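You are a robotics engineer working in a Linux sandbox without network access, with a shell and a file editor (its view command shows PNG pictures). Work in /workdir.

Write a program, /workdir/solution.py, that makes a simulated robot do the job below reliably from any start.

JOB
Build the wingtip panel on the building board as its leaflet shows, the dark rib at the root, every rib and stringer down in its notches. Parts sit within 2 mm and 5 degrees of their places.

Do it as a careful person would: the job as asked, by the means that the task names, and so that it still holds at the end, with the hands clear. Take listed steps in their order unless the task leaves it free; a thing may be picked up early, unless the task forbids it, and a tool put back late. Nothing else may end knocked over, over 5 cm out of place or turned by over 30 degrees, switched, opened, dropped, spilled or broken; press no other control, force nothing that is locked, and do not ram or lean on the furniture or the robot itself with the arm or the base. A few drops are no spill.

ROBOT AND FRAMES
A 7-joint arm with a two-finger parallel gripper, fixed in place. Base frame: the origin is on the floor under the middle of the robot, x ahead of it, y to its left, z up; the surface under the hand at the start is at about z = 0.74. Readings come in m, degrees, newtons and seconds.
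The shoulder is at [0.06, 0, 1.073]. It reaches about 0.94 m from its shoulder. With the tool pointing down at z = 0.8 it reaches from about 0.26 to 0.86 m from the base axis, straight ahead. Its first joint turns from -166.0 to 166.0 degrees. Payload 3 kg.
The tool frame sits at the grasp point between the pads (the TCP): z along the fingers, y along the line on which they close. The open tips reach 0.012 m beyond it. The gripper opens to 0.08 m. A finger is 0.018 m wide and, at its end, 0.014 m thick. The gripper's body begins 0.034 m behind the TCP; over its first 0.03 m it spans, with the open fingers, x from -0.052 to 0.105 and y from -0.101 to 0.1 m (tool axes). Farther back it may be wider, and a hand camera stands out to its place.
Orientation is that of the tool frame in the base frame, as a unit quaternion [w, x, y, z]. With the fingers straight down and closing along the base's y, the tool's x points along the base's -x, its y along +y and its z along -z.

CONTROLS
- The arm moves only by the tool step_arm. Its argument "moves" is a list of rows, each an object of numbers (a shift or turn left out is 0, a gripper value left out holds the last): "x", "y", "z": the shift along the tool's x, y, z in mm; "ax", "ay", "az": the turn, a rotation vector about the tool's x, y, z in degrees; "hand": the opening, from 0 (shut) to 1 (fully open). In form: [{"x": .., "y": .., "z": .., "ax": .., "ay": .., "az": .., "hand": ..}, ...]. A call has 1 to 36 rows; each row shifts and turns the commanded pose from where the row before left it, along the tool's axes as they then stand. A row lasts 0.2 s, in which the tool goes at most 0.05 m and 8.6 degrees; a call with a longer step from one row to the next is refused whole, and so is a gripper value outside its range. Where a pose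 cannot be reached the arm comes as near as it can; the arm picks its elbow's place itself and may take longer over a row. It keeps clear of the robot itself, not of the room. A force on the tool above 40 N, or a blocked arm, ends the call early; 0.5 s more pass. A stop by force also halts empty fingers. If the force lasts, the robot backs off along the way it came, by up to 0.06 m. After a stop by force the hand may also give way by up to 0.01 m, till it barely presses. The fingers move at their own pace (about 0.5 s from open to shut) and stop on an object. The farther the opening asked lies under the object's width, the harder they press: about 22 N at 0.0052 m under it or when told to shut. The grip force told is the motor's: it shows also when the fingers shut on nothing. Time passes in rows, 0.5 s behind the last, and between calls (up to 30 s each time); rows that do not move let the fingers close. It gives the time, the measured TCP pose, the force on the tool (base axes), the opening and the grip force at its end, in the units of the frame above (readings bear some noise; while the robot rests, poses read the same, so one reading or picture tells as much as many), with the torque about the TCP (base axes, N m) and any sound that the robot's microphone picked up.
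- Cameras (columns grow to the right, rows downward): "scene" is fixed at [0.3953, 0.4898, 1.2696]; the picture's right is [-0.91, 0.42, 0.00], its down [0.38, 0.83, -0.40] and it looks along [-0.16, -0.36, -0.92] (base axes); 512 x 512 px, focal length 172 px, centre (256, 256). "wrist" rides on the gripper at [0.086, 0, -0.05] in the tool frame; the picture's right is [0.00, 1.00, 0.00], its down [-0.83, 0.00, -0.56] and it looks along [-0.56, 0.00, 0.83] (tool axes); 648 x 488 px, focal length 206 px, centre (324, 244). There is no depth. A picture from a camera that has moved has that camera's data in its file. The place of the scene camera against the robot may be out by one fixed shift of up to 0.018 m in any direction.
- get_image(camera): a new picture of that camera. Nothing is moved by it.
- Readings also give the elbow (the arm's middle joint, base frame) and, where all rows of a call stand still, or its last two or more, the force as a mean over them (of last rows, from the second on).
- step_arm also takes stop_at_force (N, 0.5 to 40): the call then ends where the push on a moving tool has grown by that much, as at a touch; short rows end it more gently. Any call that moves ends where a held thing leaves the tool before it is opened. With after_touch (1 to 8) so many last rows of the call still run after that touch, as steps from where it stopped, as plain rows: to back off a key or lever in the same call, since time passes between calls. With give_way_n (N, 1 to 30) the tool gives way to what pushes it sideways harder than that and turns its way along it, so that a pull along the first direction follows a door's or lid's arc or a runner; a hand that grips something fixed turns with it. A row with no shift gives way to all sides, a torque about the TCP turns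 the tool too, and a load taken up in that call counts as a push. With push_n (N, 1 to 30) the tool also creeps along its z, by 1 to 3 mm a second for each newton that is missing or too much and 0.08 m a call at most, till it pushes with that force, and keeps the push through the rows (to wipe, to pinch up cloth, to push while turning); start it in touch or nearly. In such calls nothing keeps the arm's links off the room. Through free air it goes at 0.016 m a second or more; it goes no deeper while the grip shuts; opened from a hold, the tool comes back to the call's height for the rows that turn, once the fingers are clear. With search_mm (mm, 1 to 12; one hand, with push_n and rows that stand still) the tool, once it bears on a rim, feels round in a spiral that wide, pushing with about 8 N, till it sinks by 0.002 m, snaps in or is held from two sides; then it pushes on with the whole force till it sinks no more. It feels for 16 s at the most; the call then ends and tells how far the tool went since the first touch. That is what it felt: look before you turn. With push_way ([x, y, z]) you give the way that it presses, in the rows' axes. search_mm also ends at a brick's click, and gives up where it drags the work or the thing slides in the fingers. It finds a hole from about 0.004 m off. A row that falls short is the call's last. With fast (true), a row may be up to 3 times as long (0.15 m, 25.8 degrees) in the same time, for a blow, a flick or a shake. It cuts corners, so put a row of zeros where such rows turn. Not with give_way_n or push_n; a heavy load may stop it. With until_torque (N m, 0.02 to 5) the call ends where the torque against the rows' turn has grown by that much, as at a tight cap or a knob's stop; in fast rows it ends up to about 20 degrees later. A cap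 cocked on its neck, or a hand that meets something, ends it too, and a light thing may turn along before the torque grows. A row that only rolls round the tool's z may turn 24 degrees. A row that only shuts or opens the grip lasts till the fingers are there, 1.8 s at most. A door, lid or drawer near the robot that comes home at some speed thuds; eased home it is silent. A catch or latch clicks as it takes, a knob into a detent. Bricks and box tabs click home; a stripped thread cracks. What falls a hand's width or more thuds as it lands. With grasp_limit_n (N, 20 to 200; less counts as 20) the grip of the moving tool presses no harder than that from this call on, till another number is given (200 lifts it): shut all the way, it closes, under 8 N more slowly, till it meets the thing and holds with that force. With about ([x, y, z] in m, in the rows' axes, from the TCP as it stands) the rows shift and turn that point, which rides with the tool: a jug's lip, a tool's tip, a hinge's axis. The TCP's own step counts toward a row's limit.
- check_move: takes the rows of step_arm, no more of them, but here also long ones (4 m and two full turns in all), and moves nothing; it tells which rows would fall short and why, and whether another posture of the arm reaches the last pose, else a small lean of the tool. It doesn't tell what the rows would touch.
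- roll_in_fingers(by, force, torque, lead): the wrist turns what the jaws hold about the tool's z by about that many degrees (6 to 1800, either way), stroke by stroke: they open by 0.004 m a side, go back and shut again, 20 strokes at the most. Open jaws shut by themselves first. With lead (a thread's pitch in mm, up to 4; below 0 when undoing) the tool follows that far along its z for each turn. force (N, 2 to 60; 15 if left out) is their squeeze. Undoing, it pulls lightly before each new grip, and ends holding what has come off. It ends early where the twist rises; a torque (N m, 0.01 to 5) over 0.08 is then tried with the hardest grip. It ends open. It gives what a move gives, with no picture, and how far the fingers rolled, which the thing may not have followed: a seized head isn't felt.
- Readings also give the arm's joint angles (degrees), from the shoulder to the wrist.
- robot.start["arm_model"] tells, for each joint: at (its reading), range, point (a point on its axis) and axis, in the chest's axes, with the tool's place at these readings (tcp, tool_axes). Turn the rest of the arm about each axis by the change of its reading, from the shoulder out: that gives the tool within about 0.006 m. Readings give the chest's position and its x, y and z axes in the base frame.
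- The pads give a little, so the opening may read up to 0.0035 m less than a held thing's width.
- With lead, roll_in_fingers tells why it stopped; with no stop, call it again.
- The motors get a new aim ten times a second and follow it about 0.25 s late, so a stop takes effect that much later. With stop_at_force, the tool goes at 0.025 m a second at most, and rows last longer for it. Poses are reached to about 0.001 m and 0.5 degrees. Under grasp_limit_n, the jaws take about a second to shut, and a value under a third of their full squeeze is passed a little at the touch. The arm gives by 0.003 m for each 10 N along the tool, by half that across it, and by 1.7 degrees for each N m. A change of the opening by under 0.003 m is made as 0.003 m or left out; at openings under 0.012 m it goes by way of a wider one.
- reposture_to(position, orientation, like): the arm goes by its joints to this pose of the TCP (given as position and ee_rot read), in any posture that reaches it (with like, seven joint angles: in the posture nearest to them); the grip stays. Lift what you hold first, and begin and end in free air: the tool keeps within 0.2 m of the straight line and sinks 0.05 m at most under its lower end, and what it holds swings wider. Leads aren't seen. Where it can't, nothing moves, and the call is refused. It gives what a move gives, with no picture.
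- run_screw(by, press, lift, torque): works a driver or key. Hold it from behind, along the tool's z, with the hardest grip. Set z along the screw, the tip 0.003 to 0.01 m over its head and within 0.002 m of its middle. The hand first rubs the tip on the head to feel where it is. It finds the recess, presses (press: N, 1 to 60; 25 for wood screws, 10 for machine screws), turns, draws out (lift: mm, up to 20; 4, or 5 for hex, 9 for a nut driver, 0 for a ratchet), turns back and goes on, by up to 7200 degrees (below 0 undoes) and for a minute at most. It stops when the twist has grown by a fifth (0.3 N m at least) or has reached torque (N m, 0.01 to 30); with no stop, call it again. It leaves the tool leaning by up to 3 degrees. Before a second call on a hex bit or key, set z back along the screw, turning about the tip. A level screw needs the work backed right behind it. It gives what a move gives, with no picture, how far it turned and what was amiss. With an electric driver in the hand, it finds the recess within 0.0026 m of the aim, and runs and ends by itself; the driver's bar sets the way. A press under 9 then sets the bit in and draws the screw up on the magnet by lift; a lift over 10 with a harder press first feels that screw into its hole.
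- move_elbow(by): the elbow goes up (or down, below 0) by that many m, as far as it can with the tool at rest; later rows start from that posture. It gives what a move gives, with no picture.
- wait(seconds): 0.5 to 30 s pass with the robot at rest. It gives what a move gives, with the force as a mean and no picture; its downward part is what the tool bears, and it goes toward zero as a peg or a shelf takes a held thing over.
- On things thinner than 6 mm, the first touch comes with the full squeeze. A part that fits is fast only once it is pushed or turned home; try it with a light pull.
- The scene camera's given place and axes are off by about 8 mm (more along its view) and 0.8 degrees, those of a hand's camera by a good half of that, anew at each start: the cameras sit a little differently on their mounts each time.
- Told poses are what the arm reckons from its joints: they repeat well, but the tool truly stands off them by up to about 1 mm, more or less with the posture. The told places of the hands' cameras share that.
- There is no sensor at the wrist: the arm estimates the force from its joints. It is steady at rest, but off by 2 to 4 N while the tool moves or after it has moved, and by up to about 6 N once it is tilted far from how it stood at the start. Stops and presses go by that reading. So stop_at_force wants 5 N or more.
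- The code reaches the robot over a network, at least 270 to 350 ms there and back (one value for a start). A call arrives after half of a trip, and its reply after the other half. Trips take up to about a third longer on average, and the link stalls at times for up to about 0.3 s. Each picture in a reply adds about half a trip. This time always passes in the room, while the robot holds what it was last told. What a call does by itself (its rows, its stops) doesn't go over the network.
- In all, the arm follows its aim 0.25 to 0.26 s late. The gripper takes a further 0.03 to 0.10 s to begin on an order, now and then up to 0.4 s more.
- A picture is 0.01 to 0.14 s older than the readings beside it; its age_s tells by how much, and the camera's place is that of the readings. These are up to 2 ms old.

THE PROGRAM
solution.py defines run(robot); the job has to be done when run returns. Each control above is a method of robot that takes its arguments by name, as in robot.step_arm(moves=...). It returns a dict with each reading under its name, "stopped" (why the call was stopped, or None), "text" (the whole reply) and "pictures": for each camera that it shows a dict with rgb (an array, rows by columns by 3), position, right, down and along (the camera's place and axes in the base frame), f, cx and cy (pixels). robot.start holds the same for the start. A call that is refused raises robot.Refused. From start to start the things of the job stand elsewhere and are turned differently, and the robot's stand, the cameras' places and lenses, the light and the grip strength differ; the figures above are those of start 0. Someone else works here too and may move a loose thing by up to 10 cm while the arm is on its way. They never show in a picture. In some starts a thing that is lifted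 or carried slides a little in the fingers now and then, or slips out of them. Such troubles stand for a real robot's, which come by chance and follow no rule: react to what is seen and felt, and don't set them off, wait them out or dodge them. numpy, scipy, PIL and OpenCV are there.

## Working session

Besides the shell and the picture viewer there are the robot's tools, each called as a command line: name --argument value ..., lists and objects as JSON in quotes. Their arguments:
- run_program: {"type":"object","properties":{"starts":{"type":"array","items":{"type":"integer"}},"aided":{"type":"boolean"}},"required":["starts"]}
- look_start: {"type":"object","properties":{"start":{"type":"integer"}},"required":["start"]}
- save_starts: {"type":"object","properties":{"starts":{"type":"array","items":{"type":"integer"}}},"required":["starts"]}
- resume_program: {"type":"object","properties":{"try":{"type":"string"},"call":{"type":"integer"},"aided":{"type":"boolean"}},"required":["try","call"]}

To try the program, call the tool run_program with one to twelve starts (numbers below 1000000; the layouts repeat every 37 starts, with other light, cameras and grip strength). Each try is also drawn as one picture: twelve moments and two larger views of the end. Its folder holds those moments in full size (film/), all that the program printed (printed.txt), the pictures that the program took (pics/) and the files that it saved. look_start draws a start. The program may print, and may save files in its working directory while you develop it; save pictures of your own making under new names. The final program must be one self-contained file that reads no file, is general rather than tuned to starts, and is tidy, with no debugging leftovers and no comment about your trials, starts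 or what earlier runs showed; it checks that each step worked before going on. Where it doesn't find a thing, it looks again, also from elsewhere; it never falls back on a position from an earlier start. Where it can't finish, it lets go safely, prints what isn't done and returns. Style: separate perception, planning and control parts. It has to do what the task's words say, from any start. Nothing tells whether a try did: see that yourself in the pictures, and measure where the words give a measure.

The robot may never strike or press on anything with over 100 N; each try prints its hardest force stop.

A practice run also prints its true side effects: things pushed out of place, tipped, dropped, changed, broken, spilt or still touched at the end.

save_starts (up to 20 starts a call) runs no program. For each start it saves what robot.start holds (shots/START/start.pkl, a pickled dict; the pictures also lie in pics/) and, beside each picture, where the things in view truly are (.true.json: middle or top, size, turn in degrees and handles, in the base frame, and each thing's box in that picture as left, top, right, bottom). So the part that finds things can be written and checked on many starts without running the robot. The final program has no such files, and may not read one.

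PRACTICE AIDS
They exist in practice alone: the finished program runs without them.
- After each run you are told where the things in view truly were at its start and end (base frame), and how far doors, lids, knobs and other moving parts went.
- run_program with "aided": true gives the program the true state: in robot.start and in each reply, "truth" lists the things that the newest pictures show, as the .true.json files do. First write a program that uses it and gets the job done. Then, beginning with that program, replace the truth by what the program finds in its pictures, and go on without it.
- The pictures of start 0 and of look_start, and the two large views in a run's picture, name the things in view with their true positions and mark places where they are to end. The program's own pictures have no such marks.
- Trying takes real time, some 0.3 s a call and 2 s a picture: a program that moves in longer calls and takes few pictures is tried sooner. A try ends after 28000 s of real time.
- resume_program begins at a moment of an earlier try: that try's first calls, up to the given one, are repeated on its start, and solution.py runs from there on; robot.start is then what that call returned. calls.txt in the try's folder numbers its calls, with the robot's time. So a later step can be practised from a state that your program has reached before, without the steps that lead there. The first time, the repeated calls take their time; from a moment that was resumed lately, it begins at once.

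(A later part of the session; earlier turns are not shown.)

```bash
cd /workdir && cat dev/c_fit.py dev/e_plan.py dev/f_control.py
```

```text
# ======================================================================================
# Perception: fitting shapes to the edges in pictures
# ======================================================================================


PIXEL_NOISE = 0.8
DIRECTIONS = np.float32([(np.cos(turn), np.sin(turn)) for turn in np.arange(8) * np.pi / 8])


def woodiness(rgb):
    return rgb[..., 1] - 0.75 * rgb[..., 2]


class View:
    """A picture, with the camera's pose as told and as corrected."""

    def __init__(self, picture):
        self.rgb = cv2.GaussianBlur(picture["rgb"].astype(np.float32), (0, 0), 0.6)
        self.size = np.array(self.rgb.shape[1::-1])
        self.focal = picture["f"]
        self.centre = np.array([picture["cx"], picture["cy"]]) - 0.5
        self.told = frame([picture[k] for k in ("right", "down", "along")], 1000 * np.asarray(picture["position"]))
        self.pose, self.tool, self.gripper = self.told, None, []

    def project(self, points):
        """The pixels and depths of points in the base frame."""
        local = apply(inv(self.pose), points)
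        return self.focal * local[..., :2] / np.maximum(local[..., 2:], 1.0) + self.centre, local[..., 2]

    def colours(self, pixels):
        flat = np.clip(pixels, -9, 9999).reshape(len(pixels), -1, 2).astype(np.float32)
        values = cv2.remap(self.rgb, flat[..., 0], flat[..., 1], cv2.INTER_LINEAR, borderMode=cv2.BORDER_REPLICATE)
        return values.reshape(pixels.shape[:-1] + (3,))

    @cached_property
    def edge_maps(self):
        """How much each pixel looks like an edge, a dark line, and an edge with wood ahead or behind, in each direction."""
        def change(image, dx, dy):
            return cv2.Sobel(image, -1, dx, dy, scale=1 / 8 if dx + dy == 1 else 1 / 4)

        def directed(xx, xy, yy):
            return np.array([c * c * xx + 2 * c * s * xy + s * s * yy for c, s in DIRECTIONS])

        gx, gy = change(self.rgb, 1, 0), change(self.rgb, 0, 1)
        edges = np.sqrt(directed(*(np.einsum("ijk,ijk->ij", a, b) for a, b in ((gx, gx), (gx, gy), (gy, gy)))).clip(0))
        lines = directed(*(change(self.rgb.mean(2), *order) for order in ((2, 0), (1, 1), (0, 2))))
        wood = np.array([woodiness(c * gx + s * gy) for c, s in DIRECTIONS])
        edges, lines = edges - 0.5 * np.roll(edges, 4, 0), 2 * (lines - np.abs(np.roll(lines, 4, 0)))
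        strength = np.vstack([edges, lines, edges - 4 * (-wood).clip(0), edges - 4 * wood.clip(0)]).clip(0)
        maps = np.array([worth - cv2.blur(worth, (15, 15)) for worth in strength / (strength + 12.0)])
        maps[:, [0, -1]] = maps[:, :, [0, -1]] = 0
        return maps

    def sees(self, points, bodies=(), margin=4):
        """Which points are in the picture and hidden by neither the gripper nor the bodies."""
        pixels, depth = self.project(points)
        seen = (depth > 10) & np.all((pixels > margin) & (pixels < self.size - 1 - margin), 1)
        for body in self.gripper + list(bodies):
            if seen.any():
                back = inv(body.pose)
                seen[seen] = ~body.shape.blocks(apply(back, self.pose[:3, 3]), apply(back, points[seen]))
        return seen


class Outline:
    """The edge samples of some bodies that one view shows, and where the picture has edges near them."""

    CROWDED = 2.6

    def __init__(self, view, bodies, others):
        self.view = view
        parts = [self._facing(b) for b in bodies]
        points, tangents, lifted, lengths, is_line, is_rim, to_top = (np.concatenate(c) for c in zip(*parts))
        pixels, _ = view.project(points)
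        run = (view.project(points + 0.1 * tangents)[0] - pixels) / 0.1
        extent = np.linalg.norm(run, axis=1) * lengths
        keep = np.diff(np.floor(np.cumsum(np.minimum(extent / 2.5, 1.0))), prepend=0) > 0
        keep[keep] = view.sees(lifted[keep], list(bodies) + list(others))
        self.points, self.is_line, self.pixels = points[keep], is_line[keep], pixels[keep]
        self.along = unit(run[keep])
        self.across = self.along[:, ::-1] * [-1, 1]
        self.wood_side = np.sign(np.sum((view.project(self.points + to_top[keep])[0] - self.pixels) * self.across, 1))
        self.wood_side *= to_top[keep].any(1)
        self.weights = self._uncrowded(np.maximum(extent[keep], 2.5), is_rim[keep]) * np.where(is_rim[keep], 1.0, 0.5)

    def _facing(self, body):
        shape, turn = body.shape, body.pose[:3, :3]
        to_eye = unit(apply(inv(body.pose), self.view.pose[:3, 3]) - shape.points)
        first, second = (np.sum(n * to_eye, 1) > 0 for n in shape.normals)
        keep = (first != second) | (first & shape.is_sharp)
        lifted = shape.points + 0.05 * (shape.normals[0] + shape.normals[1]) + 0.2 * to_eye
        lit = [(seen & (normals @ turn[2] > 0.6) & shape.wooden)[:, None] for seen, normals in zip((first, second), shape.normals)]
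        to_top = (shape.inward[0] * lit[0] + shape.inward[1] * lit[1]) * (lit[0] != lit[1])
        return (apply(body.pose, shape.points[keep]), shape.tangents[keep] @ turn.T, apply(body.pose, lifted[keep]),
                shape.lengths[keep], shape.is_line[keep], ((first != second) | shape.is_line)[keep], to_top[keep] @ turn.T)

    def _uncrowded(self, extent, is_rim):
        """Weights that fall where another edge runs so close by that the two blur into one."""
        weights = np.ones(len(self.pixels))
        pairs = cKDTree(self.pixels).query_pairs(7.0, output_type="ndarray") if len(weights) else np.zeros((0, 2), int)
        i, j = np.vstack([pairs, pairs[:, ::-1]]).T
        offset = self.pixels[j] - self.pixels[i]
        gap = np.abs(np.sum(offset * self.across[i], 1))
        beside = np.abs(np.sum(offset * self.along[i], 1)) < 0.6 * extent[j] + 0.5
        close = beside & (gap > 0.3) & (gap < self.CROWDED) & (np.abs(np.sum(self.along[i] * self.along[j], 1)) > 0.9)
        np.minimum.at(weights, i[close], np.where(is_rim[i[close]], 0.25, 0.05))
        return weights

    def __len__(self):
        return len(self.points)

    def _scan(self, reach):
        """Offsets across the samples, half a pixel apart, and how strong an edge or printed line is at each."""
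        steps = np.arange(-reach - 2, reach + 2.25, 0.5)
        line = self.pixels[:, None] + steps[:, None] * self.across[:, None]
        profile = sum(self.view.colours(line + k * self.along[:, None]) for k in (-1, 0, 1)) / 3
        change = profile[:, 5:-3] - profile[:, 3:-5]
        edge = (np.linalg.norm(change, axis=2) - 4 * (-self.wood_side[:, None] * woodiness(change)).clip(0)).clip(0)
        grey = profile.sum(2) / np.sqrt(3)
        dip = np.minimum(grey[:, 8:], grey[:, :-8]) - grey[:, 4:-4]
        bend = (grey[:, 7:-1] + grey[:, 1:-7]) / 2 - grey[:, 4:-4]
        return steps[4:-4], np.where(self.is_line[:, None], np.minimum(bend, 2.5 * dip).clip(0, None), edge)

    def nearest(self, spread):
        """Each sample's offset to its likeliest edge, in pixels, and how far to trust that."""
        steps, strength = self._scan(int(2 * spread + 1))
        left, middle, right = strength[:, :-2], strength[:, 1:-1], strength[:, 2:]
        score = np.sqrt(middle) * np.exp(-0.5 * (steps[1:-1] / spread) ** 2)
        score *= (middle >= left) & (middle > right) & (middle > 3.0)
        rows, best = np.arange(len(self)), score.argmax(1)
        left, middle, right = left[rows, best], middle[rows, best], right[rows, best]
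        offset = steps[1:-1][best] + 0.25 * (right - left) / np.maximum(2 * middle - left - right, 1e-6)
        found = score[rows, best] > 0
        return np.where(found, offset, 0.0), found * middle ** 2 / (middle ** 2 + 7.0 ** 2)

    def rates(self, T):
        """How far each sample moves across its edge for a step of the bodies in the frame T."""
        local = apply(inv(self.view.pose), self.points)
        slope = np.column_stack([self.across, -np.sum(self.across * local[:, :2], 1) / local[:, 2]])
        slope = (self.view.focal / local[:, 2:] * slope) @ self.view.pose[:3, :3].T @ T[:3, :3]
        return np.hstack([slope, np.radians(np.cross(apply(inv(T), self.points), slope))])

    def merits(self, T, steps):
        """How well the samples would lie on edges after each step of the bodies in the frame T."""
        view, own = self.view, apply(inv(T), self.points)
        motions = np.concatenate([np.tile(np.eye(3), (len(self), 1, 1)), np.radians(np.cross(np.eye(3), own[:, None]))], 1)
        to_camera = inv(view.pose) @ T
        motions = (motions @ to_camera[:3, :3].T).astype(np.float32)
        x, y, z = (place[:, None] + motion @ steps.T.astype(np.float32)
                   for place, motion in zip(apply(to_camera, own).T.astype(np.float32), np.moveaxis(motions, 2, 0)))
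        column, row = (np.clip(view.focal * a / z + float(middle + 0.5), 0, int(size) - 1).astype(np.int32)
                       for a, middle, size in zip((x, y), view.centre, view.size))
        direction = np.abs(self.across @ DIRECTIONS.T).argmax(1)
        side = self.wood_side * np.sum(self.across * DIRECTIONS[direction], 1)
        layer = direction + len(DIRECTIONS) * np.select([self.is_line, side > 0, side < 0], [1, 2, 3])
        return self.weights @ view.edge_maps[layer[:, None], row, column]


@dataclass
class Fit:
    pose: np.ndarray
    support: float = 0.0
    lengthwise: float = 0.0
    samples: float = 0.0
    information: np.ndarray = field(default_factory=lambda: np.zeros((6, 6)))

    @property
    def quality(self):
        return (self.support + self.lengthwise) / 2


def slide(outlines, T, axes, spans):
    """The step along the given axes, within their spans, that lays the samples best on edges."""
    speeds = np.percentile(np.abs(np.vstack([o.rates(T)[:, axes] for o in outlines])), 99, axis=0)
    counts = np.clip(spans * speeds / (0.45 * len(axes)), 1, 40).astype(int)
    grids = [np.linspace(-span, span, 2 * count + 1) for span, count in zip(spans, counts)]
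    steps = np.zeros((np.prod([len(g) for g in grids]), 6))
    steps[:, axes] = list(itertools.product(*grids))
    score = sum(o.merits(T, steps) for o in outlines)
    return steps[np.argmax(score - 0.01 * np.ptp(score) * np.sum((steps[:, axes] / spans) ** 2, 1))]


def fit(views, bodies, leeway, others=(), search=(), expected=None, rounds=(3.0, 1.5, 1.0)):
    """Moves the bodies as one until their edges lie on the pictures' edges; gives the first body's pose.

    leeway: how far that pose may be off the expected one, for each axis of a step.
    search: pairs of axes and spans to be tried exhaustively first, one after another.
    """
    T = bodies[0].pose
    expected = T if expected is None else expected
    stiffness = np.diag(1.0 / np.square(leeway))

    def outlines_at(T):
        placed = [b.moved(T @ inv(bodies[0].pose)) for b in bodies]
        return [o for o in (Outline(v, placed, others) for v in views) if len(o) > 3]

    for axes, spans in search:
        outlines = outlines_at(T)
        if outlines:
            T = T @ from_step(slide(outlines, T, list(axes), np.array(spans, float)))
    result = Fit(T)
    for spread in rounds:
        outlines = outlines_at(T)
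        if not outlines:
            return Fit(T)
        rates = np.vstack([o.rates(T) for o in outlines])
        weights = np.concatenate([o.weights for o in outlines])
        offsets, trust = np.hstack([o.nearest(spread) for o in outlines])
        astray, step = to_step(inv(expected) @ T), np.zeros(6)
        for scale in spread * np.array([1.0, 0.6, 0.4, 0.4]):
            w = weights * trust / (1 + ((offsets - rates @ step) / scale) ** 2) ** 2 / PIXEL_NOISE ** 2
            information = rates.T @ (rates * w[:, None])
            step = np.linalg.solve(information + stiffness, rates.T @ (w * offsets) - stiffness @ astray)
        T = T @ from_step(step)
        met = weights * (trust > 0.25) * np.exp(-0.5 * ((offsets - rates @ step) / 0.7) ** 2)
        crosswise = np.abs(rates[:, 0]) > 0.3 * np.linalg.norm(rates[:, :3], axis=1)
        result = Fit(T, met.sum() / weights.sum(), met[crosswise].sum() / (weights[crosswise].sum() + 1.0),
                     weights.sum(), information)
    return result


def calibrate(views, expected):
    """The hand camera's true place on its mount, the board's pose, and the misfit, from views of the board."""
    def misfit(x):
        correction, board = from_step(x[:6]), expected @ from_step(x[6:])
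        apart = [to_step(inv(board) @ told @ correction @ T) / (0.3, 0.3, 0.4, 0.15, 0.15, 0.06) for told, T in sights]
        return np.concatenate(apart + [x / (5, 5, 5, 0.7, 0.7, 0.7, 50, 50, 0.5, 0.05, 0.05, 20)])

    x = np.zeros(12)
    for heights, reach in (((-9, -3, 3, 9), 25), ((0,), 6)):
        board, search = expected @ from_step(x[6:]), [((0, 1), (reach, reach)), ((1, 5), (4, 2))]
        fits = [max((fit([view], [Body(BOARD, shifted(board, z=z))], (20, 20, 10, 1, 1, 2), (), search)
                     for z in heights), key=lambda f: f.support) for view in views]
        best = max(f.support for f in fits)
        sights = [(v.told, inv(v.pose) @ f.pose) for v, f in zip(views, fits) if f.support > 0.85 * best]
        x = least_squares(misfit, x, loss="soft_l1", f_scale=2.0).x
        for view in views:
            view.pose = view.told @ from_step(x[:6])
    error = np.sqrt(np.mean(misfit(x) ** 2)) if len(sights) > 2 and best > 0.7 else np.inf
    return from_step(x[:6]), expected @ from_step(x[6:]), error
# ======================================================================================
# Planning: reach, clearance, routes, viewpoints and grips
# ======================================================================================

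DOWN = pose(pitch=180)
FINGERTIP = 12.7
TRAVEL_HEIGHT = 62.0


def hand(position, heading, pitch=0.0):
    """The tool pointing down with its camera looking toward the heading; pitch leans the fingers that way."""
    return pose(*position, yaw=heading) @ pose(pitch=-pitch) @ DOWN


def straight(start, goal, stride, turn):
    step = to_step(inv(start) @ goal)
    count = int(np.ceil(max(np.linalg.norm(step[:3]) / stride, np.linalg.norm(step[3:]) / turn, 1e-6)))
    return [start @ from_step(step * k / count) for k in range(1, count + 1)]


def nearest_on(path, T):
    """The pose on a path of poses that is nearest to T."""
    steps = [(a, to_step(inv(a) @ b), to_step(inv(a) @ T)) for a, b in zip(path, path[1:])]
    poses = [a @ from_step(step * np.clip(step @ way / (step @ step + 1e-9), 0, 1)) for a, step, way in steps]
    return min(poses, key=lambda P: np.linalg.norm(to_step(inv(P) @ T)))


def lattice(*spans, pitch=24.0):
    return np.array(list(itertools.product(*(np.linspace(a, b, int((b - a) / pitch) + 2) for a, b in spans))))


class Planner:
    """Knows what the arm reaches and keeps the hand and its load off the leaflet."""

    HAND = np.vstack([lattice((-32, 32), (-101, 101), (-125, -34)), lattice((-52, 105), (-45, 45), (-110, -34)),
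                      lattice((-60, 60), (-60, 60), (-290, -125), pitch=45), lattice((-9, 9), (-32, 32), (-34, 13))])

    def __init__(self, start, tool, mount):
        model = start["arm_model"]
        chest = frame(start["chest axes"], 1000 * np.asarray(start["chest position"]))
        self.shoulder, elbow, wrist = apply(chest, 1000 * np.asarray(model["point"]))[[1, 3, 5]]
        self.span = np.linalg.norm(elbow - self.shoulder) + np.linalg.norm(wrist - elbow)
        self.wrist = apply(inv(tool), wrist)
        self.spin_zero = model["at"][6] + np.degrees(np.arctan2(self.wrist[1], self.wrist[0]))
        self.spin_middle, self.spin_reach = np.mean(model["range"][6]), np.ptp(model["range"][6]) / 2
        self.mount = mount
        self.table = TABLE_Z
        self.leaflet = None

    def bearing(self, point):
        return float(np.degrees(np.arctan2(point[1] - self.shoulder[1], point[0] - self.shoulder[0])))

    def spin(self, T):
        """The last joint's angle at this pose, from the middle of its range."""
        x, y, _ = apply(inv(T), self.shoulder)
        return wrap(self.spin_zero - np.degrees(np.arctan2(y, x)) - self.spin_middle)

    def slack(self, T):
        """How much farther the arm could stretch at this pose."""
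        x, y, z = apply(inv(T), self.shoulder)
        return self.span - np.hypot(np.hypot(x, y) - np.hypot(*self.wrist[:2]), z - self.wrist[2])

    def clearance(self, poses, load=None):
        """The least distance of the hand, and of the body that it holds, from the leaflet."""
        if self.leaflet is None:
            return np.inf
        points = self.HAND if load is None else np.vstack([self.HAND, apply(load.pose, load.shape.points[::9])])
        x, y, z = np.vstack([apply(inv(self.leaflet) @ T, points) for T in poses]).T
        front = z * np.sin(np.radians(LEAFLET_LEAN)) - y * np.cos(np.radians(LEAFLET_LEAN))
        return np.max([front, np.abs(x) - LEAFLET_SIZE[0] / 2, y - LEAFLET_SIZE[1], z - LEAFLET_SIZE[2]], 0).min()

    def strain(self, poses, load=None):
        """Grows as the poses come near the leaflet or the arm's limits; from about 1 on they are out of bounds."""
        shortfalls = [(60 - self.clearance(poses, load)) / 57, (40 - min(map(self.slack, poses))) / 34,
                      (max(abs(self.spin(T)) for T in poses) - self.spin_reach + 50) / 38]
        return float(np.sum(np.clip(shortfalls, 0, None) ** 4))

    def _polar(self, T):
        bearing, heading = self.bearing(T[:3, 3]), yaw_of(T @ DOWN)
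        relative = wrap(heading - bearing + self.spin_middle) - self.spin_middle
        lean = to_step(inv(hand(T[:3, 3], heading)) @ T)[3:]
        return np.r_[bearing, np.linalg.norm((T[:3, 3] - self.shoulder)[:2]), T[2, 3], relative, lean]

    def _from_polar(self, q):
        x, y, _ = self.shoulder + apply(pose(yaw=q[0]), (q[1], 0, 0))
        return hand((x, y, q[2]), q[0] + q[3]) @ from_step(np.r_[0, 0, 0, q[4:]])

    def _rows(self, corners):
        poses = []
        for a, b in zip(corners, corners[1:]):
            d = b - a
            way = np.linalg.norm([np.radians(d[0]) * max(a[1], b[1]), d[1], d[2]])
            count = int(np.ceil(max(way / 42.0, (abs(d[0] + d[3]) + np.linalg.norm(d[4:])) / 7.5) - 1e-3))
            poses += [self._from_polar(a + d * k / count) for k in range(1, count + 1)]
        return poses

    def route(self, start, goal, load=None):
        """A way up, across and down to the goal that swings inward where the leaflet is in the way."""
        a, b = self._polar(start), self._polar(goal)
        points = [(0, 0, FINGERTIP)] if load is None else apply(load.pose, load.shape.corners)
        hang = max(T[2, 3] - apply(T, points)[:, 2].min() for T in (start, goal))
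        over_a, over_b = a.copy(), b.copy()
        over_a[2], over_b[2] = (max(q[2], self.table + TRAVEL_HEIGHT + hang) for q in (a, b))
        routes = [self._rows([a, over_a, over_b, b])]
        for inward in (40, 90, 150, 220):
            in_a, in_b = over_a.copy(), over_b.copy()
            in_a[1] = in_b[1] = max(min(a[1], b[1]) - inward, 290)
            routes.append(self._rows([a, over_a, in_a, in_b, over_b, b]))
        wanted = min(30.0, self.clearance([start, goal], load) - 1.0)
        return max(routes, key=lambda poses: min(wanted, self.clearance(poses + [goal], load))) or [goal]

    def viewpoint(self, target, height, heading, ahead, pitch=0.0):
        """The tool's pose with its camera that high over the target and that many degrees short of it."""
        T = hand((0, 0, 0), heading, pitch)
        eye = apply(pose(*target, yaw=heading), (-height * np.tan(np.radians(ahead)), 0, height))
        return shifted(T, *(eye - (T @ self.mount)[:3, 3]))

    def easiest(self, poses):
        """The first of the poses that strains little, else the one that strains least."""
        return min(poses, key=lambda T: max(self.strain([T]), 0.2))

    def finger_room(self, tool, opening, bodies):
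        """The least sideways gap between the fingers, on their way down, and the bodies."""
        x, y, z = np.vstack([apply(inv(tool) @ b.pose, b.shape.points) for b in bodies]).T
        thickness = 14 + np.clip(-4 - z, 0, 16) * 0.75
        outside = np.max([np.abs(x) - 9, np.abs(y) - opening / 2 - thickness, opening / 2 - np.abs(y),
                          z - FINGERTIP + 1.0], 0)
        return outside.min()

    def grip(self, part, goal, others, refused=()):
        """The tool's pose to take the part so that it can be set down at the goal, and the roll there."""
        kind, best = part.kind, (np.inf, None, None)
        turns = (0, 180) if kind.symmetric else (0,)
        for shift, flip, pitch, turn in itertools.product(kind.grip_shifts, (0, 180), (0, -7, -14), turns):
            held = hand((kind.grip[0] + shift, 0, kind.grip[1] + 9 * np.sin(np.radians(-pitch))), flip, pitch)
            load = Body(kind.shape, inv(held))
            cost = abs(shift) / 150 + abs(pitch) / 25 + 0.03 * (flip == 0)
            if cost > best[0]:
                continue
            picks = [(self.strain([T]) + abs(roll) / 25, T) for roll in (0, -4, 4, -8, 8)
                     for T in [part.pose @ held @ pose(roll=roll)]]
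            pick_cost, pick = min(picks, key=lambda c: c[0])
            places = [(self.strain([goal @ pose(yaw=turn) @ pose(roll=roll) @ held], load) + (roll / 7) ** 2, roll)
                      for roll in kind.rolls]
            place_cost, roll = min(places)
            cost += pick_cost + place_cost + (max(0.0, 3 - self.finger_room(pick, kind.opening, others)) / 2) ** 2
            cost += sum(np.linalg.norm(to_step(inv(pick) @ T)) < 15 for T in refused)
            if cost < best[0]:
                best = (cost, pick, pose(yaw=turn) @ pose(roll=roll))
        return best



def target(seat, seats):
    """Where the part goes in the board's frame, so that it meets the notches of the parts as they stand."""
    x, y = seat.place[:2, 3]
    if seat.kind.shape is RIB:
        tail, nose, middle = (apply(s.filled, (x, dy, z)) for s, (dy, z) in zip(seats, ((7, 10), (-4.5, 18), (0, 17))))
        slope = (nose[0] - tail[0]) / (nose[1] - tail[1])
        on_chord = tail[0] + slope * (middle[1] - tail[1])
        return pose((on_chord + middle[0]) / 2, middle[1], yaw=90 - np.degrees(slope)) @ pose(-LANES["spar"][0])
    if seat.kind.shape is STRINGER:
        notches = np.array([apply(s.filled, (y, 0, seat.place[2, 3])) for s in seats if s.kind.shape is RIB])
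        slope, middle = np.polyfit(notches[:, 0], notches[:, 1], 1)
        return pose(0, middle, seat.place[2, 3], yaw=np.degrees(slope))
    return seat.place


def misplacement(shape, actual, wanted):
    """How far the part's foot is off at its worse end: along, across and in height."""
    ends = np.array([shape.low * (1, 0, 0), shape.high * (1, 0, 0)])
    return np.abs(apply(inv(wanted) @ actual, ends) - ends).max(0)
# ======================================================================================
# Control
# ======================================================================================


class Arm:
    """Moves the tool through poses in the base frame and keeps the latest readings."""

    FULL_OPENING = 80.0
    ROWS_PER_CALL = 36

    def __init__(self, robot):
        self.robot = robot
        self._note(robot.start)
        axes = np.asarray(robot.start["arm_model"]["tool_axes"]) @ np.asarray(robot.start["chest axes"])
        self.command = self.tool = frame(list(axes), self.tool[:3, 3])

    def _note(self, reply):
        w, x, y, z = reply["ee_rot"]
        self.tool = np.eye(4)
        self.tool[:3, :3] = Rotation.from_quat([x, y, z, w]).as_matrix()
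        self.tool[:3, 3] = 1000 * np.asarray(reply["position"])
        self.opening = 1000 * reply["grip_width"]
        self.force = np.asarray(reply["contact_force"], float)
        self.torque = np.asarray(reply["ft_torque"], float)
        self.joints = np.asarray(reply["joint angles"], float)
        self.reply = reply

    def run(self, poses, opening=None, **options):
        """Goes through the poses, one a row; gives the reason if the robot stopped early."""
        for first in range(0, len(poses), self.ROWS_PER_CALL):
            path = [self.command] + poses[first:first + self.ROWS_PER_CALL]
            rows = [dict(zip(("x", "y", "z", "ax", "ay", "az"), map(float, to_step(inv(a) @ b))))
                    for a, b in zip(path, path[1:])]
            self.command = path[-1]
            if opening is not None:
                rows[0]["hand"] = float(np.clip(opening / self.FULL_OPENING, 0, 1))
            self._note(self.robot.step_arm(moves=rows, **options))
            if self.reply["stopped"]:
                self.command = nearest_on(path, self.tool)
                return self.reply["stopped"]
        return None

    def line(self, goal, stride=40.0, turn=7.0, rest=1, **options):
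        """Goes straight to the goal with at most that stride and turn in a row."""
        return self.run(straight(self.command, goal, stride, turn) + [goal] * rest, **options)

    def set_opening(self, opening, **options):
        return self.run([self.command], opening, **options)

    def wait(self, seconds=0.5):
        self._note(self.robot.wait(seconds=seconds))

    def picture(self, camera):
        return self.robot.get_image(camera=camera)["pictures"][camera]
```

```bash
cd /workdir && cat dev/d_find.py
```

```text
# ======================================================================================
# Perception: finding things anywhere in a picture
# ======================================================================================


def redness(rgb):
    return rgb[..., 0] - 2 * rgb[..., 1] + rgb[..., 2]


def whiteness(rgb):
    return rgb.min(-1)


class Overhead:
    """Features of a picture, laid out on a level square as seen from above."""

    def __init__(self, view, features, centre, radius, cell=2.0):
        self.centre, self.cell, self.middle = np.asarray(centre, float), cell, int(radius / cell)
        steps = np.arange(-self.middle, self.middle + 1) * cell
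        pixels, depth = view.project(self.centre + np.stack(np.broadcast_arrays(steps, steps[:, None], 0), -1))
        seen = (depth > 10) & np.all((pixels > 0) & (pixels < view.size - 1), -1)
        seen &= np.hypot(steps, steps[:, None]) < radius
        colours = view.colours(pixels)
        self.layers = [np.where(seen, f(colours), np.nan).astype(np.float32) for f in features]

    def box(self, layer, length, width):
        """The layer's mean over a box around each cell."""
        kernels = [np.clip(size / self.cell / 2 + 0.5 - np.abs(np.arange(-n, n + 1)), 0, 1).astype(np.float32)
                   for size in (length, width) for n in [int(size / self.cell / 2 + 0.499)]]
        return cv2.sepFilter2D(layer, -1, *(k / k.sum() for k in kernels))

    def at(self, layer, x, y):
        """The layer's value that far from each cell."""
        return np.roll(layer, (-round(y / self.cell), -round(x / self.cell)), (0, 1))

    def matches(self, response, turns, count, size):
        """The level poses with the best response, no two of them within a box of that size."""
        found, side = [], 2 * self.middle + 1
        for turn in turns:
            warp = cv2.getRotationMatrix2D((self.middle, self.middle), float(turn), 1.0)
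            score = np.nan_to_num(response(self, *(cv2.warpAffine(layer, warp, (side, side), borderValue=np.nan)
                                                   for layer in self.layers)))
            for _ in range(count):
                _, best, _, (i, j) = cv2.minMaxLoc(score)
                found.append((best, turn, (i - self.middle) * self.cell, (j - self.middle) * self.cell))
                di, dj = (int(s / self.cell / 2) for s in size)
                score[max(j - dj, 0):j + dj + 1, max(i - di, 0):i + di + 1] = 0
        kept = []
        for best, turn, x, y in sorted(found, reverse=True)[:40 * count]:
            T = pose(*self.centre, yaw=turn) @ pose(x, y)
            if best > 0 and all(np.any(np.abs(apply(inv(K), T[:3, 3])[:2]) > np.divide(size, 2)) for _, K in kept):
                kept.append((best, T))
        return kept[:count]


def board_response(top, red, white):
    """Six red brackets with paper between them."""
    red = top.box(red, 16, 14)
    brackets = np.sort([np.nan_to_num(top.at(red, x, y)) for x in (-162, 162) for y, _ in LANES.values()], 0)
    return np.minimum(brackets[1] + brackets[0], top.box(np.nan_to_num(white), 300, 180))


def leaflet_response(top, white):
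    """A white sheet that begins along a straight edge of the leaflet's width."""
    sheet = top.box(white, 20, 12)
    step = np.minimum(top.at(sheet, 0, 9), top.at(sheet, 0, 40) + 40) - top.at(top.box(white, 20, 4), 0, -3)
    return top.box(np.nan_to_num(step).clip(-10, 60), LEAFLET_SIZE[0], 2)


def crest_response(length, width):
    """A bar of that size that stands out from what is on both sides of it."""
    def response(top, wood):
        beside = top.box(wood, 14, 3)
        contrast = top.box(wood, 14, width) - np.maximum(*(top.at(beside, 0, s * (width / 2 + 4)) for s in (-1, 1)))
        unseen = top.box(np.isnan(contrast).astype(np.float32), length, 2)
        return top.box(np.nan_to_num(contrast, nan=8).clip(-4, 30), length, 2) * (unseen < 0.4)
    return response


def find_board(view, centre, radius, others=()):
    top = Overhead(view, (redness, whiteness), (*centre[:2], TABLE_Z + BOARD_THICKNESS + 6), radius, 4.0)
    fits = [fit([view], [Body(BOARD, shifted(T, z=-6) @ pose(yaw=turn))], (15, 15, 8, 1, 1, 3), others,
                [((0, 1), (10, 10)), ((1, 5), (5, 3)), ((0, 2), (5, 8))])
            for score, T in top.matches(board_response, range(0, 360, 3), 2, (300, 200)) if score > 30
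            for turn in (0, 180)]
    return max(fits, key=lambda f: f.support, default=None)


def find_leaflet(views, board):
    """It is sought beside the board, with its face toward the robot."""
    facing = np.degrees(np.arctan2(board.pose[1, 3], board.pose[0, 3])) - 90 + np.arange(-60, 61, 1.5)
    tops = [Overhead(view, (whiteness,), (*board.pose[:2, 3], TABLE_Z), 520, 3.0) for view in views]
    fits = [fit(views, [Body(LEAFLET, T)], (30, 15, 1, 0.3, 0.3, 3), [board], [((0, 1), (40, 15)), ((0, 5), (10, 3))])
            for top in tops for _, T in top.matches(leaflet_response, facing, 3, (420, 60))]
    return max(fits, key=lambda f: f.support, default=None)


def crests(view, kind, centre, radius, known):
    """The poses of bars that look like the top of such a part and belong to nothing known, the likeliest first."""
    def is_known(bar):
        line = apply(bar, np.outer(np.linspace(-0.5, 0.5, 15), (length, 0, 0)))
        pixels = view.project(line)[0]
        return np.mean(view.sees(line, leaflets)) < 0.5 or np.median(taken.query(pixels)[0]) < 4

    _, height, length, width = kind.crest
    leaflets = [body for body in known if body.shape is LEAFLET]
    taken = cKDTree(np.vstack([(-99, -99)] + [view.project(apply(b.pose, b.shape.points))[0] for b in known if b.shape.wooden]))
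    top = Overhead(view, (woodiness,), (*centre[:2], TABLE_Z + REST_HEIGHT / 2 + height), radius)
    bars = top.matches(crest_response(length, width), np.arange(0, 180, 316 / length), 30, (1.6 * length, width + 22))
    return [bar for _, bar in bars if not is_known(bar)]


def poses_under(views, kind, bar):
    """The poses that a part may have whose top the first view shows as this bar."""
    x, height, length, width = kind.crest
    eye, ends = views[0].pose[:3, 3], apply(bar, [(-length / 2, 0, 0), (length / 2, 0, 0)])

    def raised(levels):
        a, b = eye + (ends - eye) * ((TABLE_Z + height + np.array(levels) - eye[2]) / (ends[:, 2] - eye[2]))[:, None]
        along, across = unit(b - a), unit(np.cross((0, 0, 1), b - a))
        return frame([along, across, np.cross(along, across)], (a + b) / 2)

    def contrast(T):
        wood = np.array([woodiness(v.colours(v.project(apply(T, band))[0])) for v in views])
        return np.clip(wood[:, 1:4].mean(1) - np.maximum(wood[:, 0], wood[:, 4]), -4, 25).mean() - abs(T[2, 0])

    band = np.array([[(a * length, b * (width / 2 + 1.5), 0) for a in np.linspace(-0.45, 0.45, 30)]
                     for b in (-1.5, -0.6, 0, 0.6, 1.5)])
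    if kind.shape is RIB:
        tops = [raised((level, level)) for level in (0, RACK_FLOOR, BOARD_THICKNESS)]
    else:
        tops = [max(map(raised, itertools.product(range(0, 25, 2), repeat=2)), key=contrast)]
    return [T @ pose(yaw=turn) @ pose(-x, 0, -height) for T in tops for turn in ((0,) if kind.symmetric else (0, 180))]


def top_colour(views, part):
    shape = part.shape
    if shape is RIB:
        points = [(x, 0, z) for x, z in ((2, 27.6), (9, 28.4), (15, 29.2), (22, 29.5), (28, 29.8), (35, 28.9))]
    else:
        points = [(x + 28, 0, part.kind.crest[1]) for x in STATIONS[:-1]]
    return np.median(np.vstack([v.colours(v.project(apply(part.pose, points))[0]) for v in views]), 0)


def overlap(a, b):
    """The share of the first body's middle line that runs through the second."""
    line = np.linspace(a.shape.low * (1, 0, 0), a.shape.high * (1, 0, 0), 15) + (0, 0, a.shape.high[2] / 2)
    points = apply(inv(b.pose) @ a.pose, line)
    return np.mean(np.all((points > b.shape.low - (2, 5, 12)) & (points < b.shape.high + (2, 5, 12)), 1))


def search_part(views, guesses, others):
    """The best fit of a part from some rough guesses."""
    def best(parts, leeway, search):
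        return max((fit(views, [part], leeway, others, search, rounds=(2.0, 1.0)) for part in parts), key=lambda f: f.quality)

    shape = guesses[0].shape
    if shape is RIB:
        turn, shift = (1, 5), (0, 1)
        rough = best(guesses, (30, 8, 3, 1, 0.3, 9),
                     [(turn, (6, 8)), (shift, (45, 4)), (turn, (4, 6)), (shift, (20, 3)), (turn, (2, 2))])
        return best([Body(RIB, rough.pose)], (5, 5, 5, 2, 0.5, 2), [((0, 1, 2), (5, 7, 10))])
    search = [((1, 2), (4, 4)), ((4, 5), (1.5, 2)), ((0, 1), (25, 2))]
    if shape is SPAR:
        return best(guesses, (30, 8, 3, 5, 2, 3), search + [((1, 3), (5, 12))])
    return best(guesses, (30, 8, 3, 0.5, 2, 3), search)


def find_parts(views, wanted, centre, radius, known):
    """Loose parts around a point, the likeliest first; wanted tells how many there may be of each kind."""
    trials = []
    for shape in dict.fromkeys(kind.shape for kind in wanted):
        kinds = [kind for kind in wanted if kind.shape is shape]
        for bar in crests(views[0], kinds[0], centre, radius, known)[:sum(wanted[kind] for kind in kinds) + 4]:
            guesses = [Part(shape, T, kinds[0]) for T in poses_under(views, kinds[0], bar)]
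            seen = search_part(views, guesses, known)
            part = Part(shape, seen.pose, kinds[0], seen.quality * min(1.0, seen.samples / 100))
            red, green, blue = top_colour(views, part)
            if shape is RIB:
                part.kind = DARK_RIB if green < 0.8 * red else PLAIN_RIB
            if blue < 0.88 * red and all(v.sees(part.pose[None, :3, 3]) for v in views):
                trials.append(part)
    found = []
    for part in sorted(trials, key=lambda p: 0.2 * (p.shape is STRINGER) - p.quality):
        room = sum(p.kind is part.kind for p in found) < wanted.get(part.kind, 0)
        if part.quality > 0.5 and room and all(overlap(part, p) < 0.4 for p in found):
            found.append(part)
    return found


def fit_held(view, part, others, wide):
    """The fit of a part between the fingers; a wide search finds it after it has slid or tipped there."""
    def seated(T):
        local = inv(view.tool) @ T
        across = np.array([0.0, np.sign(local[1, 1]), 0.0])
        along = unit(local[:3, 0] * (1, 0, 1))
        return view.tool @ frame([along, across, np.cross(along, across)], local[:3, 3] * (1, 0, 1))

    if not wide:
        search = []
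    elif part.shape is RIB:
        search = [((0, 2, 4), (5, 6, 5))]
    else:
        search = [((2, 4), (8, 7)), ((0,), (20,)), ((0, 2, 4), (2, 2, 1))]
    seen = Fit(part.pose)
    for search in (search, []):
        seen = fit([view], [Body(part.shape, seen.pose)], (3, 0.6, 3, 0.5, 3, 0.7), others, search, seated(seen.pose), (1.5, 1.0))
    return seen


class HandCamera:
    """Takes views whose place follows from the tool's."""

    def __init__(self, arm):
        self.arm = arm
        self.mount = inv(arm.tool) @ View(arm.reply["pictures"]["wrist"]).told
        self.correction = np.eye(4)

    def look(self):
        view = View(self.arm.picture("wrist"))
        view.tool = view.told @ inv(self.mount)
        view.tool[:3, 3] = self.arm.tool[:3, 3]
        view.told = view.tool @ self.mount
        view.pose = view.told @ self.correction
        view.gripper = gripper_bodies(view.tool, self.arm.opening)
        keep(view, self.arm)  #DBG
        return view


class Panel:
    """The board and what has been set on it, as last seen."""

    def __init__(self, board):
        self.pose = board
        self.seats = building_order()

    def parts(self):
        return [Part(s.kind.shape, self.pose @ s.filled, s.kind) for s in self.seats if s.filled is not None]

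    def bodies(self):
        return [Body(BOARD, self.pose)] + self.parts()

    def follow(self, view, others=(), reach=3.0):
        """Takes the board's pose from a view; false if the view does not show it about there."""
        board, *parts = self.bodies()
        level = pose(*self.pose[:2, 3], TABLE_Z + BOARD_THICKNESS, yaw=yaw_of(self.pose))
        for search in ([], [((0, 1), (reach, reach)), ((1, 5), (2, 1))]):
            seen = fit([view], [board], (3, 3, 0.7, 0.15, 0.15, 1), parts + list(others), search, level)
            if seen.support > 0.58 and seen.samples > 60:
                self.pose = seen.pose
                return True
        log('board lost', seen.support, seen.samples)  #DBG
        return False

    def refit(self, seat, views, leeway, others=(), search=()):
        """The fit of a seat's part in views that are placed by this board's pose."""
        part = Body(seat.kind.shape, self.pose @ seat.filled)
        rest = [Body(s.kind.shape, self.pose @ s.filled) for s in self.seats if s.filled is not None and s is not seat]
        return fit(views, [part], leeway, [Body(BOARD, self.pose)] + rest + list(others), search)
```

```bash
cd /workdir && cat dev/g_job.py dev/dbg.py lib.py sl.sh
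```

```text
# ======================================================================================
# The job
# ======================================================================================


class Setback(Exception):
    """A step did not work; the part is tried again from a fresh look."""


class Builder:
    APPROACH = 45.0
    NUDGES = [(0, 0), (0, 0), (0.4, 0), (-0.4, 0), (0, 0.4), (0, -0.4), (0.5, 0.5), (-0.5, -0.5), (0.5, -0.5), (-0.5, 0.5)]

    def __init__(self, robot):
        self.arm = Arm(robot)
        self.camera = HandCamera(self.arm)
        self.planner = Planner(robot.start, self.arm.tool, self.camera.mount)
        self.random = np.random.default_rng(0)
        self.panel = None
        self.loose = []
        self.held = None

    # ---- moving and looking

    def travel(self, goal, opening=None):
        stopped = self.arm.run(self.planner.route(self.arm.command, goal, self.held) + [goal], opening)
        if stopped:
            raise Setback(f"stopped on the way: {stopped}")
        self.arm.command = self.arm.command @ from_step(0.4 * to_step(inv(self.arm.command) @ self.arm.tool))

    def look_from(self, tool):
        self.travel(tool, Arm.FULL_OPENING)
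        return self.camera.look()

    def overview(self, bearing):
        place = self.planner.shoulder * (1, 1, 0) + apply(pose(yaw=bearing), (330, 0, TABLE_Z + 350))
        return self.look_from(hand(place, bearing, 12))

    # ---- finding the board and the parts

    def find_board(self):
        planner = self.planner
        hint = find_board(View(self.arm.picture("scene")), (250, 250), 800)
        first = planner.bearing((hint.pose if hint and hint.support > 0.5 else self.arm.tool)[:3, 3])
        for bearing in (first + turn for turn in (0, -50, 50, -100, 100) if abs(first + turn) < 150):
            overview = self.overview(bearing)
            seen = find_board(overview, apply(pose(yaw=bearing), (600, 0, 0)), 500)
            if seen is None or seen.support < 0.5:
                continue
            board = pose(*seen.pose[:2, 3], TABLE_Z + BOARD_THICKNESS, yaw=yaw_of(seen.pose))
            centre, heading = board[:3, 3], planner.bearing(board[:3, 3])
            views = [self.look_from(planner.viewpoint(centre, height, heading + turn, ahead))
                     for turn, height, ahead in ((-75, 200, 20), (0, 230, 15), (75, 200, 20), (150, 200, 20))]
            correction, board, error = calibrate(views, board)
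            log('calibration', to_step(correction), error, board[:3, 3], yaw_of(board))  #DBG
            if error < 1.0:
                self.camera.correction, self.panel = correction, Panel(board)
                overview.pose = overview.told @ correction
                leaflet = find_leaflet([overview, views[1]], Body(BOARD, board))
                planner.leaflet = leaflet.pose if leaflet and leaflet.support > 0.6 else None
                log('leaflet', leaflet.support, to_step(inv(board) @ leaflet.pose))  #DBG
                return
        raise Setback("the building board is not to be seen")

    def fixtures(self):
        leaflet = self.planner.leaflet
        return self.panel.bodies() + ([] if leaflet is None else [Body(LEAFLET, leaflet)])

    def scan(self, centre):
        """Looks at the surroundings of a point from two sides and notes the loose parts there."""
        planner, bearing = self.planner, self.planner.bearing(centre)
        centre = np.array([*centre[:2], TABLE_Z + REST_HEIGHT])
        views = [self.look_from(planner.easiest([planner.viewpoint(centre, height, bearing + turn, ahead)
                                                 for ahead in aheads for turn in turns]))
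                 for height, aheads, turns in ((260, (22, 30), (0, 30, -30)), (220, (20, 30), (70, -70)))]
        wanted = Counter(s.kind for s in self.panel.seats if s.filled is None)
        found = find_parts(views, wanted, centre, 330, self.fixtures())
        for p in found: log('  found', p.kind.name, p.pose[:3, 3], yaw_of(p.pose), to_step(pose(yaw=-yaw_of(p.pose)) @ p.pose)[3:5], p.quality)  #DBG
        self.loose = found + [p for p in self.loose if np.linalg.norm(p.pose[:3, 3] - centre) > 150
                              and all(overlap(p, q) < 0.4 for q in found)]

    def places_to_look(self, kind):
        yield from [p.pose[:3, 3] for p in self.loose if p.kind is kind][:1]
        centre = self.panel.pose[:3, 3]
        bearing = self.planner.bearing(centre)
        known = self.fixtures() + [p for p in self.loose if p.quality > 0.7]
        yield from [bar[:3, 3] for bar in crests(self.overview(bearing), kind, centre, 600, known)[:3]]

    def locate(self, kind):
        places = self.places_to_look(kind)
        while True:
            parts = [p for p in self.loose if p.kind is kind and p.quality > 0.62]
            if parts:
                return max(parts, key=lambda p: p.quality)
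            place = next(places, None)
            if place is None:
                raise Setback(f"no {kind.name} is to be seen")
            self.scan(place)

    # ---- taking a part

    def take(self, seat):
        """Takes a part for the seat; gives how it is to be turned from the seat's own pose."""
        part, arm = self.locate(seat.kind), self.arm
        others = [p for p in self.loose if p is not part] + self.panel.bodies()
        cost, pick, turned = self.planner.grip(part, self.panel.pose @ seat.place, others)
        grip = inv(part.pose) @ pick
        log('grip', cost, to_step(grip @ DOWN), to_step(turned))  #DBG
        self.loose.remove(part)
        self.travel(shifted(pick, z=self.APPROACH), part.kind.opening)
        view = self.camera.look()
        seen = fit([view], [part], (0.7, 2, 0.7, 0.5, 0.3, 1), others, [((1, 5), (3, 1))])
        log('  near', to_step(inv(part.pose) @ seen.pose), seen.support, seen.lengthwise, seen.samples)  #DBG
        if seen.support < 0.65:
            self.loose.append(Part(part.shape, part.pose, part.kind))
            raise Setback(f"the {part.kind.name} is no longer where it was seen")
        pick = seen.pose @ grip
        pick = shifted(pick, z=max(0.0, TABLE_Z + FINGERTIP + 1.2 - pick[2, 3]))
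        arm.line(shifted(pick, z=25), rest=0)
        stopped = arm.line(pick, stride=4, stop_at_force=8)
        log('  down', stopped, to_step(inv(pick) @ arm.tool), arm.force)  #DBG
        arm.set_opening(0)
        log('  shut', arm.opening, arm.force)  #DBG
        if abs(arm.opening - part.kind.width + 1) > 2.5:
            arm.set_opening(part.kind.opening)
            self.loose.append(Part(part.shape, part.pose, part.kind))
            raise Setback(f"the fingers did not close on the {part.kind.name}")
        self.held = Part(part.shape, inv(arm.tool) @ seen.pose, part.kind)
        step = to_step(inv(pose(yaw=round(yaw_of(self.held.pose @ DOWN) / 180) * 180) @ DOWN) @ self.held.pose)
        self.held.pose[1, 3] = 0
        self.see_hold(self.camera.look(), (0.7, 1, 0.3, 0.5, 0.2, 1))
        arm.line(shifted(arm.command, z=25), stride=8, rest=0)
        return turned

    def see_hold(self, view, leeway=(1, 0.5, 0.7, 0.3, 1, 0.7)):
        """Updates the part's pose in the hand from a view and gives it in the base frame."""
        seen = fit([view], [self.held.moved(view.tool)], leeway, self.panel.parts())
        log('  hold', to_step(inv(view.tool @ self.held.pose) @ seen.pose), seen.support, seen.lengthwise, self.arm.opening)  #DBG
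        self.held.pose = inv(view.tool) @ seen.pose
        return Body(self.held.shape, seen.pose)

    # ---- setting it down

    def sight(self, seat):
        """The held part's pose in the board's frame, from one picture of both."""
        view = self.camera.look()
        part = self.see_hold(view)
        if not self.panel.follow(view, [part]):
            raise Setback("the board is no longer where it was seen")
        for other in self.panel.seats:
            if other.filled is not None and (other.kind.shape is RIB) != (seat.kind.shape is RIB) and seat.kind.shape in (RIB, STRINGER):
                seen = self.panel.refit(other, [view], (0.2, 0.2, 0.1, 0.3, 0.03, 0.1), [part])
                if seen.support > 0.6:
                    other.filled = inv(self.panel.pose) @ seen.pose
        log('  filled', *[to_step(inv(s.place) @ s.filled)[[0, 1, 2, 5]] for s in self.panel.seats[:3] if s.filled is not None])  #DBG
        return inv(self.panel.pose) @ part.pose

    def align(self, seat, offset):
        """Brings the held part to its target with this offset.  The arm comes to rest a little off its aim, and
        differently each time, so small errors are mended by stepping aside and back."""
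        arm, shape = self.arm, self.held.shape
        for attempt in range(16):
            actual = self.sight(seat)
            wanted = target(seat, self.panel.seats) @ offset
            error = to_step(inv(wanted) @ actual)
            along, across, height = misplacement(shape, actual, wanted)
            log('  align', attempt, error, along, across)  #DBG
            allowed = 0.2 + 0.015 * attempt
            if (along < allowed or shape is STRINGER and along < 0.6) and across < allowed and height < 2:
                return actual
            gain = 1.0 if max(along, across) > 1.2 else max(0.35, 1 / (attempt + 1))
            keep_yaw = abs(np.radians(error[5])) * shape.high[0] < 0.55 * allowed
            error *= [gain, gain, gain, gain * (abs(error[3]) > 0.5), gain * (abs(error[4]) > 0.4), gain * (not keep_yaw)]
            goal = arm.command @ self.held.pose @ inv(from_step(error)) @ inv(self.held.pose)
            aside = pose(*1.8 * unit(self.random.normal(size=2)), yaw=0 if keep_yaw else self.random.uniform(-1.2, 1.2))
            if arm.run([goal @ aside, goal, goal]):
                raise Setback("stopped over the seat")
        return actual

    def set_down(self, seat, turned):
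        arm, kind = self.arm, seat.kind
        hover = kind.entry + 3.0
        for height in (hover + 12,):
            self.travel(self.panel.pose @ shifted(target(seat, self.panel.seats), z=height) @ turned @ inv(self.held.pose))
        for along, across in self.NUDGES:
            actual = self.align(seat, pose(along - 0.6 * (kind.shape is RIB), across, hover) @ turned)
            top = arm.command
            depth = min(actual[2, 3] - seat.place[2, 3] + 1.0, (inv(self.panel.pose) @ arm.tool)[2, 3] - FINGERTIP - 1.5)
            start = arm.tool[2, 3]
            stopped = arm.line(shifted(top, z=-depth), stride=2, stop_at_force=7)
            log('DOWN', (along, across), stopped, depth, start - arm.tool[2, 3], arm.force, arm.torque)  #DBG
            actual = self.sight(seat)
            error = to_step(inv(seat.place @ turned) @ actual)
            log('  sits', error)  #DBG
            if misplacement(kind.shape, actual, seat.place @ turned)[2] < (4.5 if kind.shape is not RIB else 6):
                arm.set_opening(max(12.0, kind.width + 8))
                self.held = None
                seat.filled = target(seat, self.panel.seats)
                arm.line(shifted(arm.command, z=40), stride=10, rest=0)
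                return
            arm.line(top, stride=4)
        raise Setback(f"the {kind.name} does not go into its seat")

    def inspect(self, seat):
        """Measures the parts on the board from two places beside the seat."""
        panel, planner = self.panel, self.planner
        heading, views = yaw_of(self.arm.command @ DOWN), []
        for side in (-55, 55):
            middle = apply(pose(*(panel.pose @ seat.place)[:3, 3], yaw=heading), (0, side, 0))
            view = self.look_from(planner.easiest([planner.viewpoint(middle, height, heading, 28) for height in (170, 200)]))
            if not panel.follow(view):
                raise Setback("the board is no longer where it was seen")
            views.append((view, inv(panel.pose) @ view.pose))
        for view, place in views:
            view.pose = panel.pose @ place
        for other in panel.seats:
            if other.filled is not None:
                seen = panel.refit(other, [v for v, _ in views], (1, 1, 1, 1, 0.5, 0.5))
                log('INSPECT', other, to_step(inv(other.place) @ inv(panel.pose) @ seen.pose), seen.support, seen.lengthwise)  #DBG
                other.filled = inv(panel.pose) @ seen.pose

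    def build(self):
        self.find_board()
        for seat in self.panel.seats:
            for attempt in range(3):
                try:
                    log('=====', seat)  #DBG
                    self.set_down(seat, self.take(seat))
                    self.inspect(seat)
                    if seat in (self.panel.seats[3], self.panel.seats[8], self.panel.seats[10]): side_views(self, seat)  #DBG
                    break
                except Setback as setback:
                    print(setback)
                    log('SETBACK', setback)  #DBG
                    if self.held:
                        return
            else:
                return


def run(robot):
    Builder(robot).build()
import pickle,time
np.set_printoptions(suppress=True,linewidth=200,precision=2)
_LOG=open('log.txt','w',buffering=1); _N=[0]; _KEPT=open('views.pkl','wb')
def log(*a):
    print(f'[{_N[0]}]',*[f'{x:.2f}' if isinstance(x,(float,np.floating)) else x for x in a],file=_LOG)
def keep(view,arm):
    pickle.dump((_N[0]-1,view.tool,view.pose,view.told,arm.opening,arm.reply['clock']),_KEPT); _KEPT.flush()
class _Counting:
    def __init__(s,r): s._r=r; s.start=r.start; s.Refused=r.Refused
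    def __getattr__(s,n):
        f=getattr(s._r,n)
        def g(**k):
            _N[0]+=1; r=f(**k)
            if r.get('stopped'): log('   stop:',r['stopped'])
            for l in r['text'].split('\n'):
                if 'sound' in l.lower() or 'heard' in l.lower(): log('   ',l)
            return r
        return g
_run=run
def run(robot):
    t=time.time()
    try: _run(_Counting(robot))
    except Exception:
        import traceback; log(traceback.format_exc()); print('CRASH',traceback.format_exc()[-300:])
    log('END',time.time()-t)
def side_views(b,seat):
    P=b.panel.pose; x=-140 if seat.kind is DARK_RIB else 140
    for y,h,ahead,turn in ((0,95,45,0),(40,85,45,0),(-40,85,45,0),(20,100,40,35)):
        T=b.planner.viewpoint(apply(P,(x,y,12)),h,yaw_of(P)+(0 if x<0 else 180)+turn,ahead)
        if b.planner.strain([T])<1:
            b.look_from(T); log('SIDE',x,y)
import glob,pickle,json,time,sys
src=''.join(open(f).read() for f in sorted(glob.glob('/workdir/dev/[a-y]_*.py')))
open('/workdir/v/_all.py','w').write(src)
exec(compile(src,'/workdir/v/_all.py','exec'))
np.set_printoptions(suppress=True,linewidth=200,precision=2)
def loadpic(d,n):
    return list(pickle.load(open(f'{d}/{n}.pkl','rb'))['pictures'].values())[0]
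def draw(view,groups,sc=2,crop=None,gain=1.3,others=()):
    im=cv2.resize(np.clip(view.rgb[...,::-1]*gain,0,255).astype(np.uint8),None,fx=sc,fy=sc,interpolation=cv2.INTER_CUBIC)
    allb=list(groups)+list(others)
    for b in groups:
        o=Outline(view,[b],[x for x in allb if x is not b])
        if len(o)==0: continue
        off,tr=o.nearest(1.0)
        for p,w,f,t in zip(o.pixels,o.weights,off,tr):
            c=(255,128,0) if w<0.2 else (0,255,0) if t>0.25 and abs(f)<0.7 else (0,0,255)
            cv2.circle(im,tuple(int(x) for x in np.rint(((p+0.5)*sc-0.5)*16)),12,c,-1,cv2.LINE_AA,4)
    if crop: im=im[int(crop[1]*sc):int(crop[3]*sc),int(crop[0]*sc):int(crop[2]*sc)]
    return im
def tile(ims,cols,name='/workdir/v/a.png'):
    h=max(i.shape[0] for i in ims); w=max(i.shape[1] for i in ims)
    ims=[np.pad(i,((0,h-i.shape[0]),(0,w-i.shape[1]),(0,0))) for i in ims]
    while len(ims)%cols: ims.append(np.zeros_like(ims[0]))
    cv2.imwrite(name,np.vstack([np.hstack(ims[k:k+cols]) for k in range(0,len(ims),cols)]))
def log(*a): print(*a)
def runviews(run):
    out={}; f=open(f'/workdir/runs/{run}/views.pkl','rb')
    while True:
        try: n,tool,P,told,op,clock=pickle.load(f)
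        except EOFError: return out
        out[n]=(tool,P,told,op,clock)
def RV(run,n):
    tool,P,told,op,clock=runviews(run)[n]
    fs=sorted(glob.glob(f'/workdir/runs/{run}/pics/*_wrist.png')); ns=sorted(runviews(run)); name=fs[1:][ns.index(n)]
    j=json.load(open(name[:-3]+'json')); 
    v=View(dict(rgb=cv2.imread(name)[...,::-1],f=j.get('f'),cx=j.get('cx'),cy=j.get('cy'),right=j['right'],down=j['down'],along=j['along'],position=j['position']))
    v.tool,v.pose,v.told,v.gripper=tool,P,told,gripper_bodies(tool,op); v.name=name; return v
#!/bin/bash
# short log
sed 's/stopped in row.*as far along as the tool got/STOP/' runs/$1/log.txt | grep -v -e 'stop: ' -e ' filled ' -e ' hold ' | awk '/ align /{a=$0;next} /DOWN/{print a} {print}' | cut -c1-${2:-150}
```

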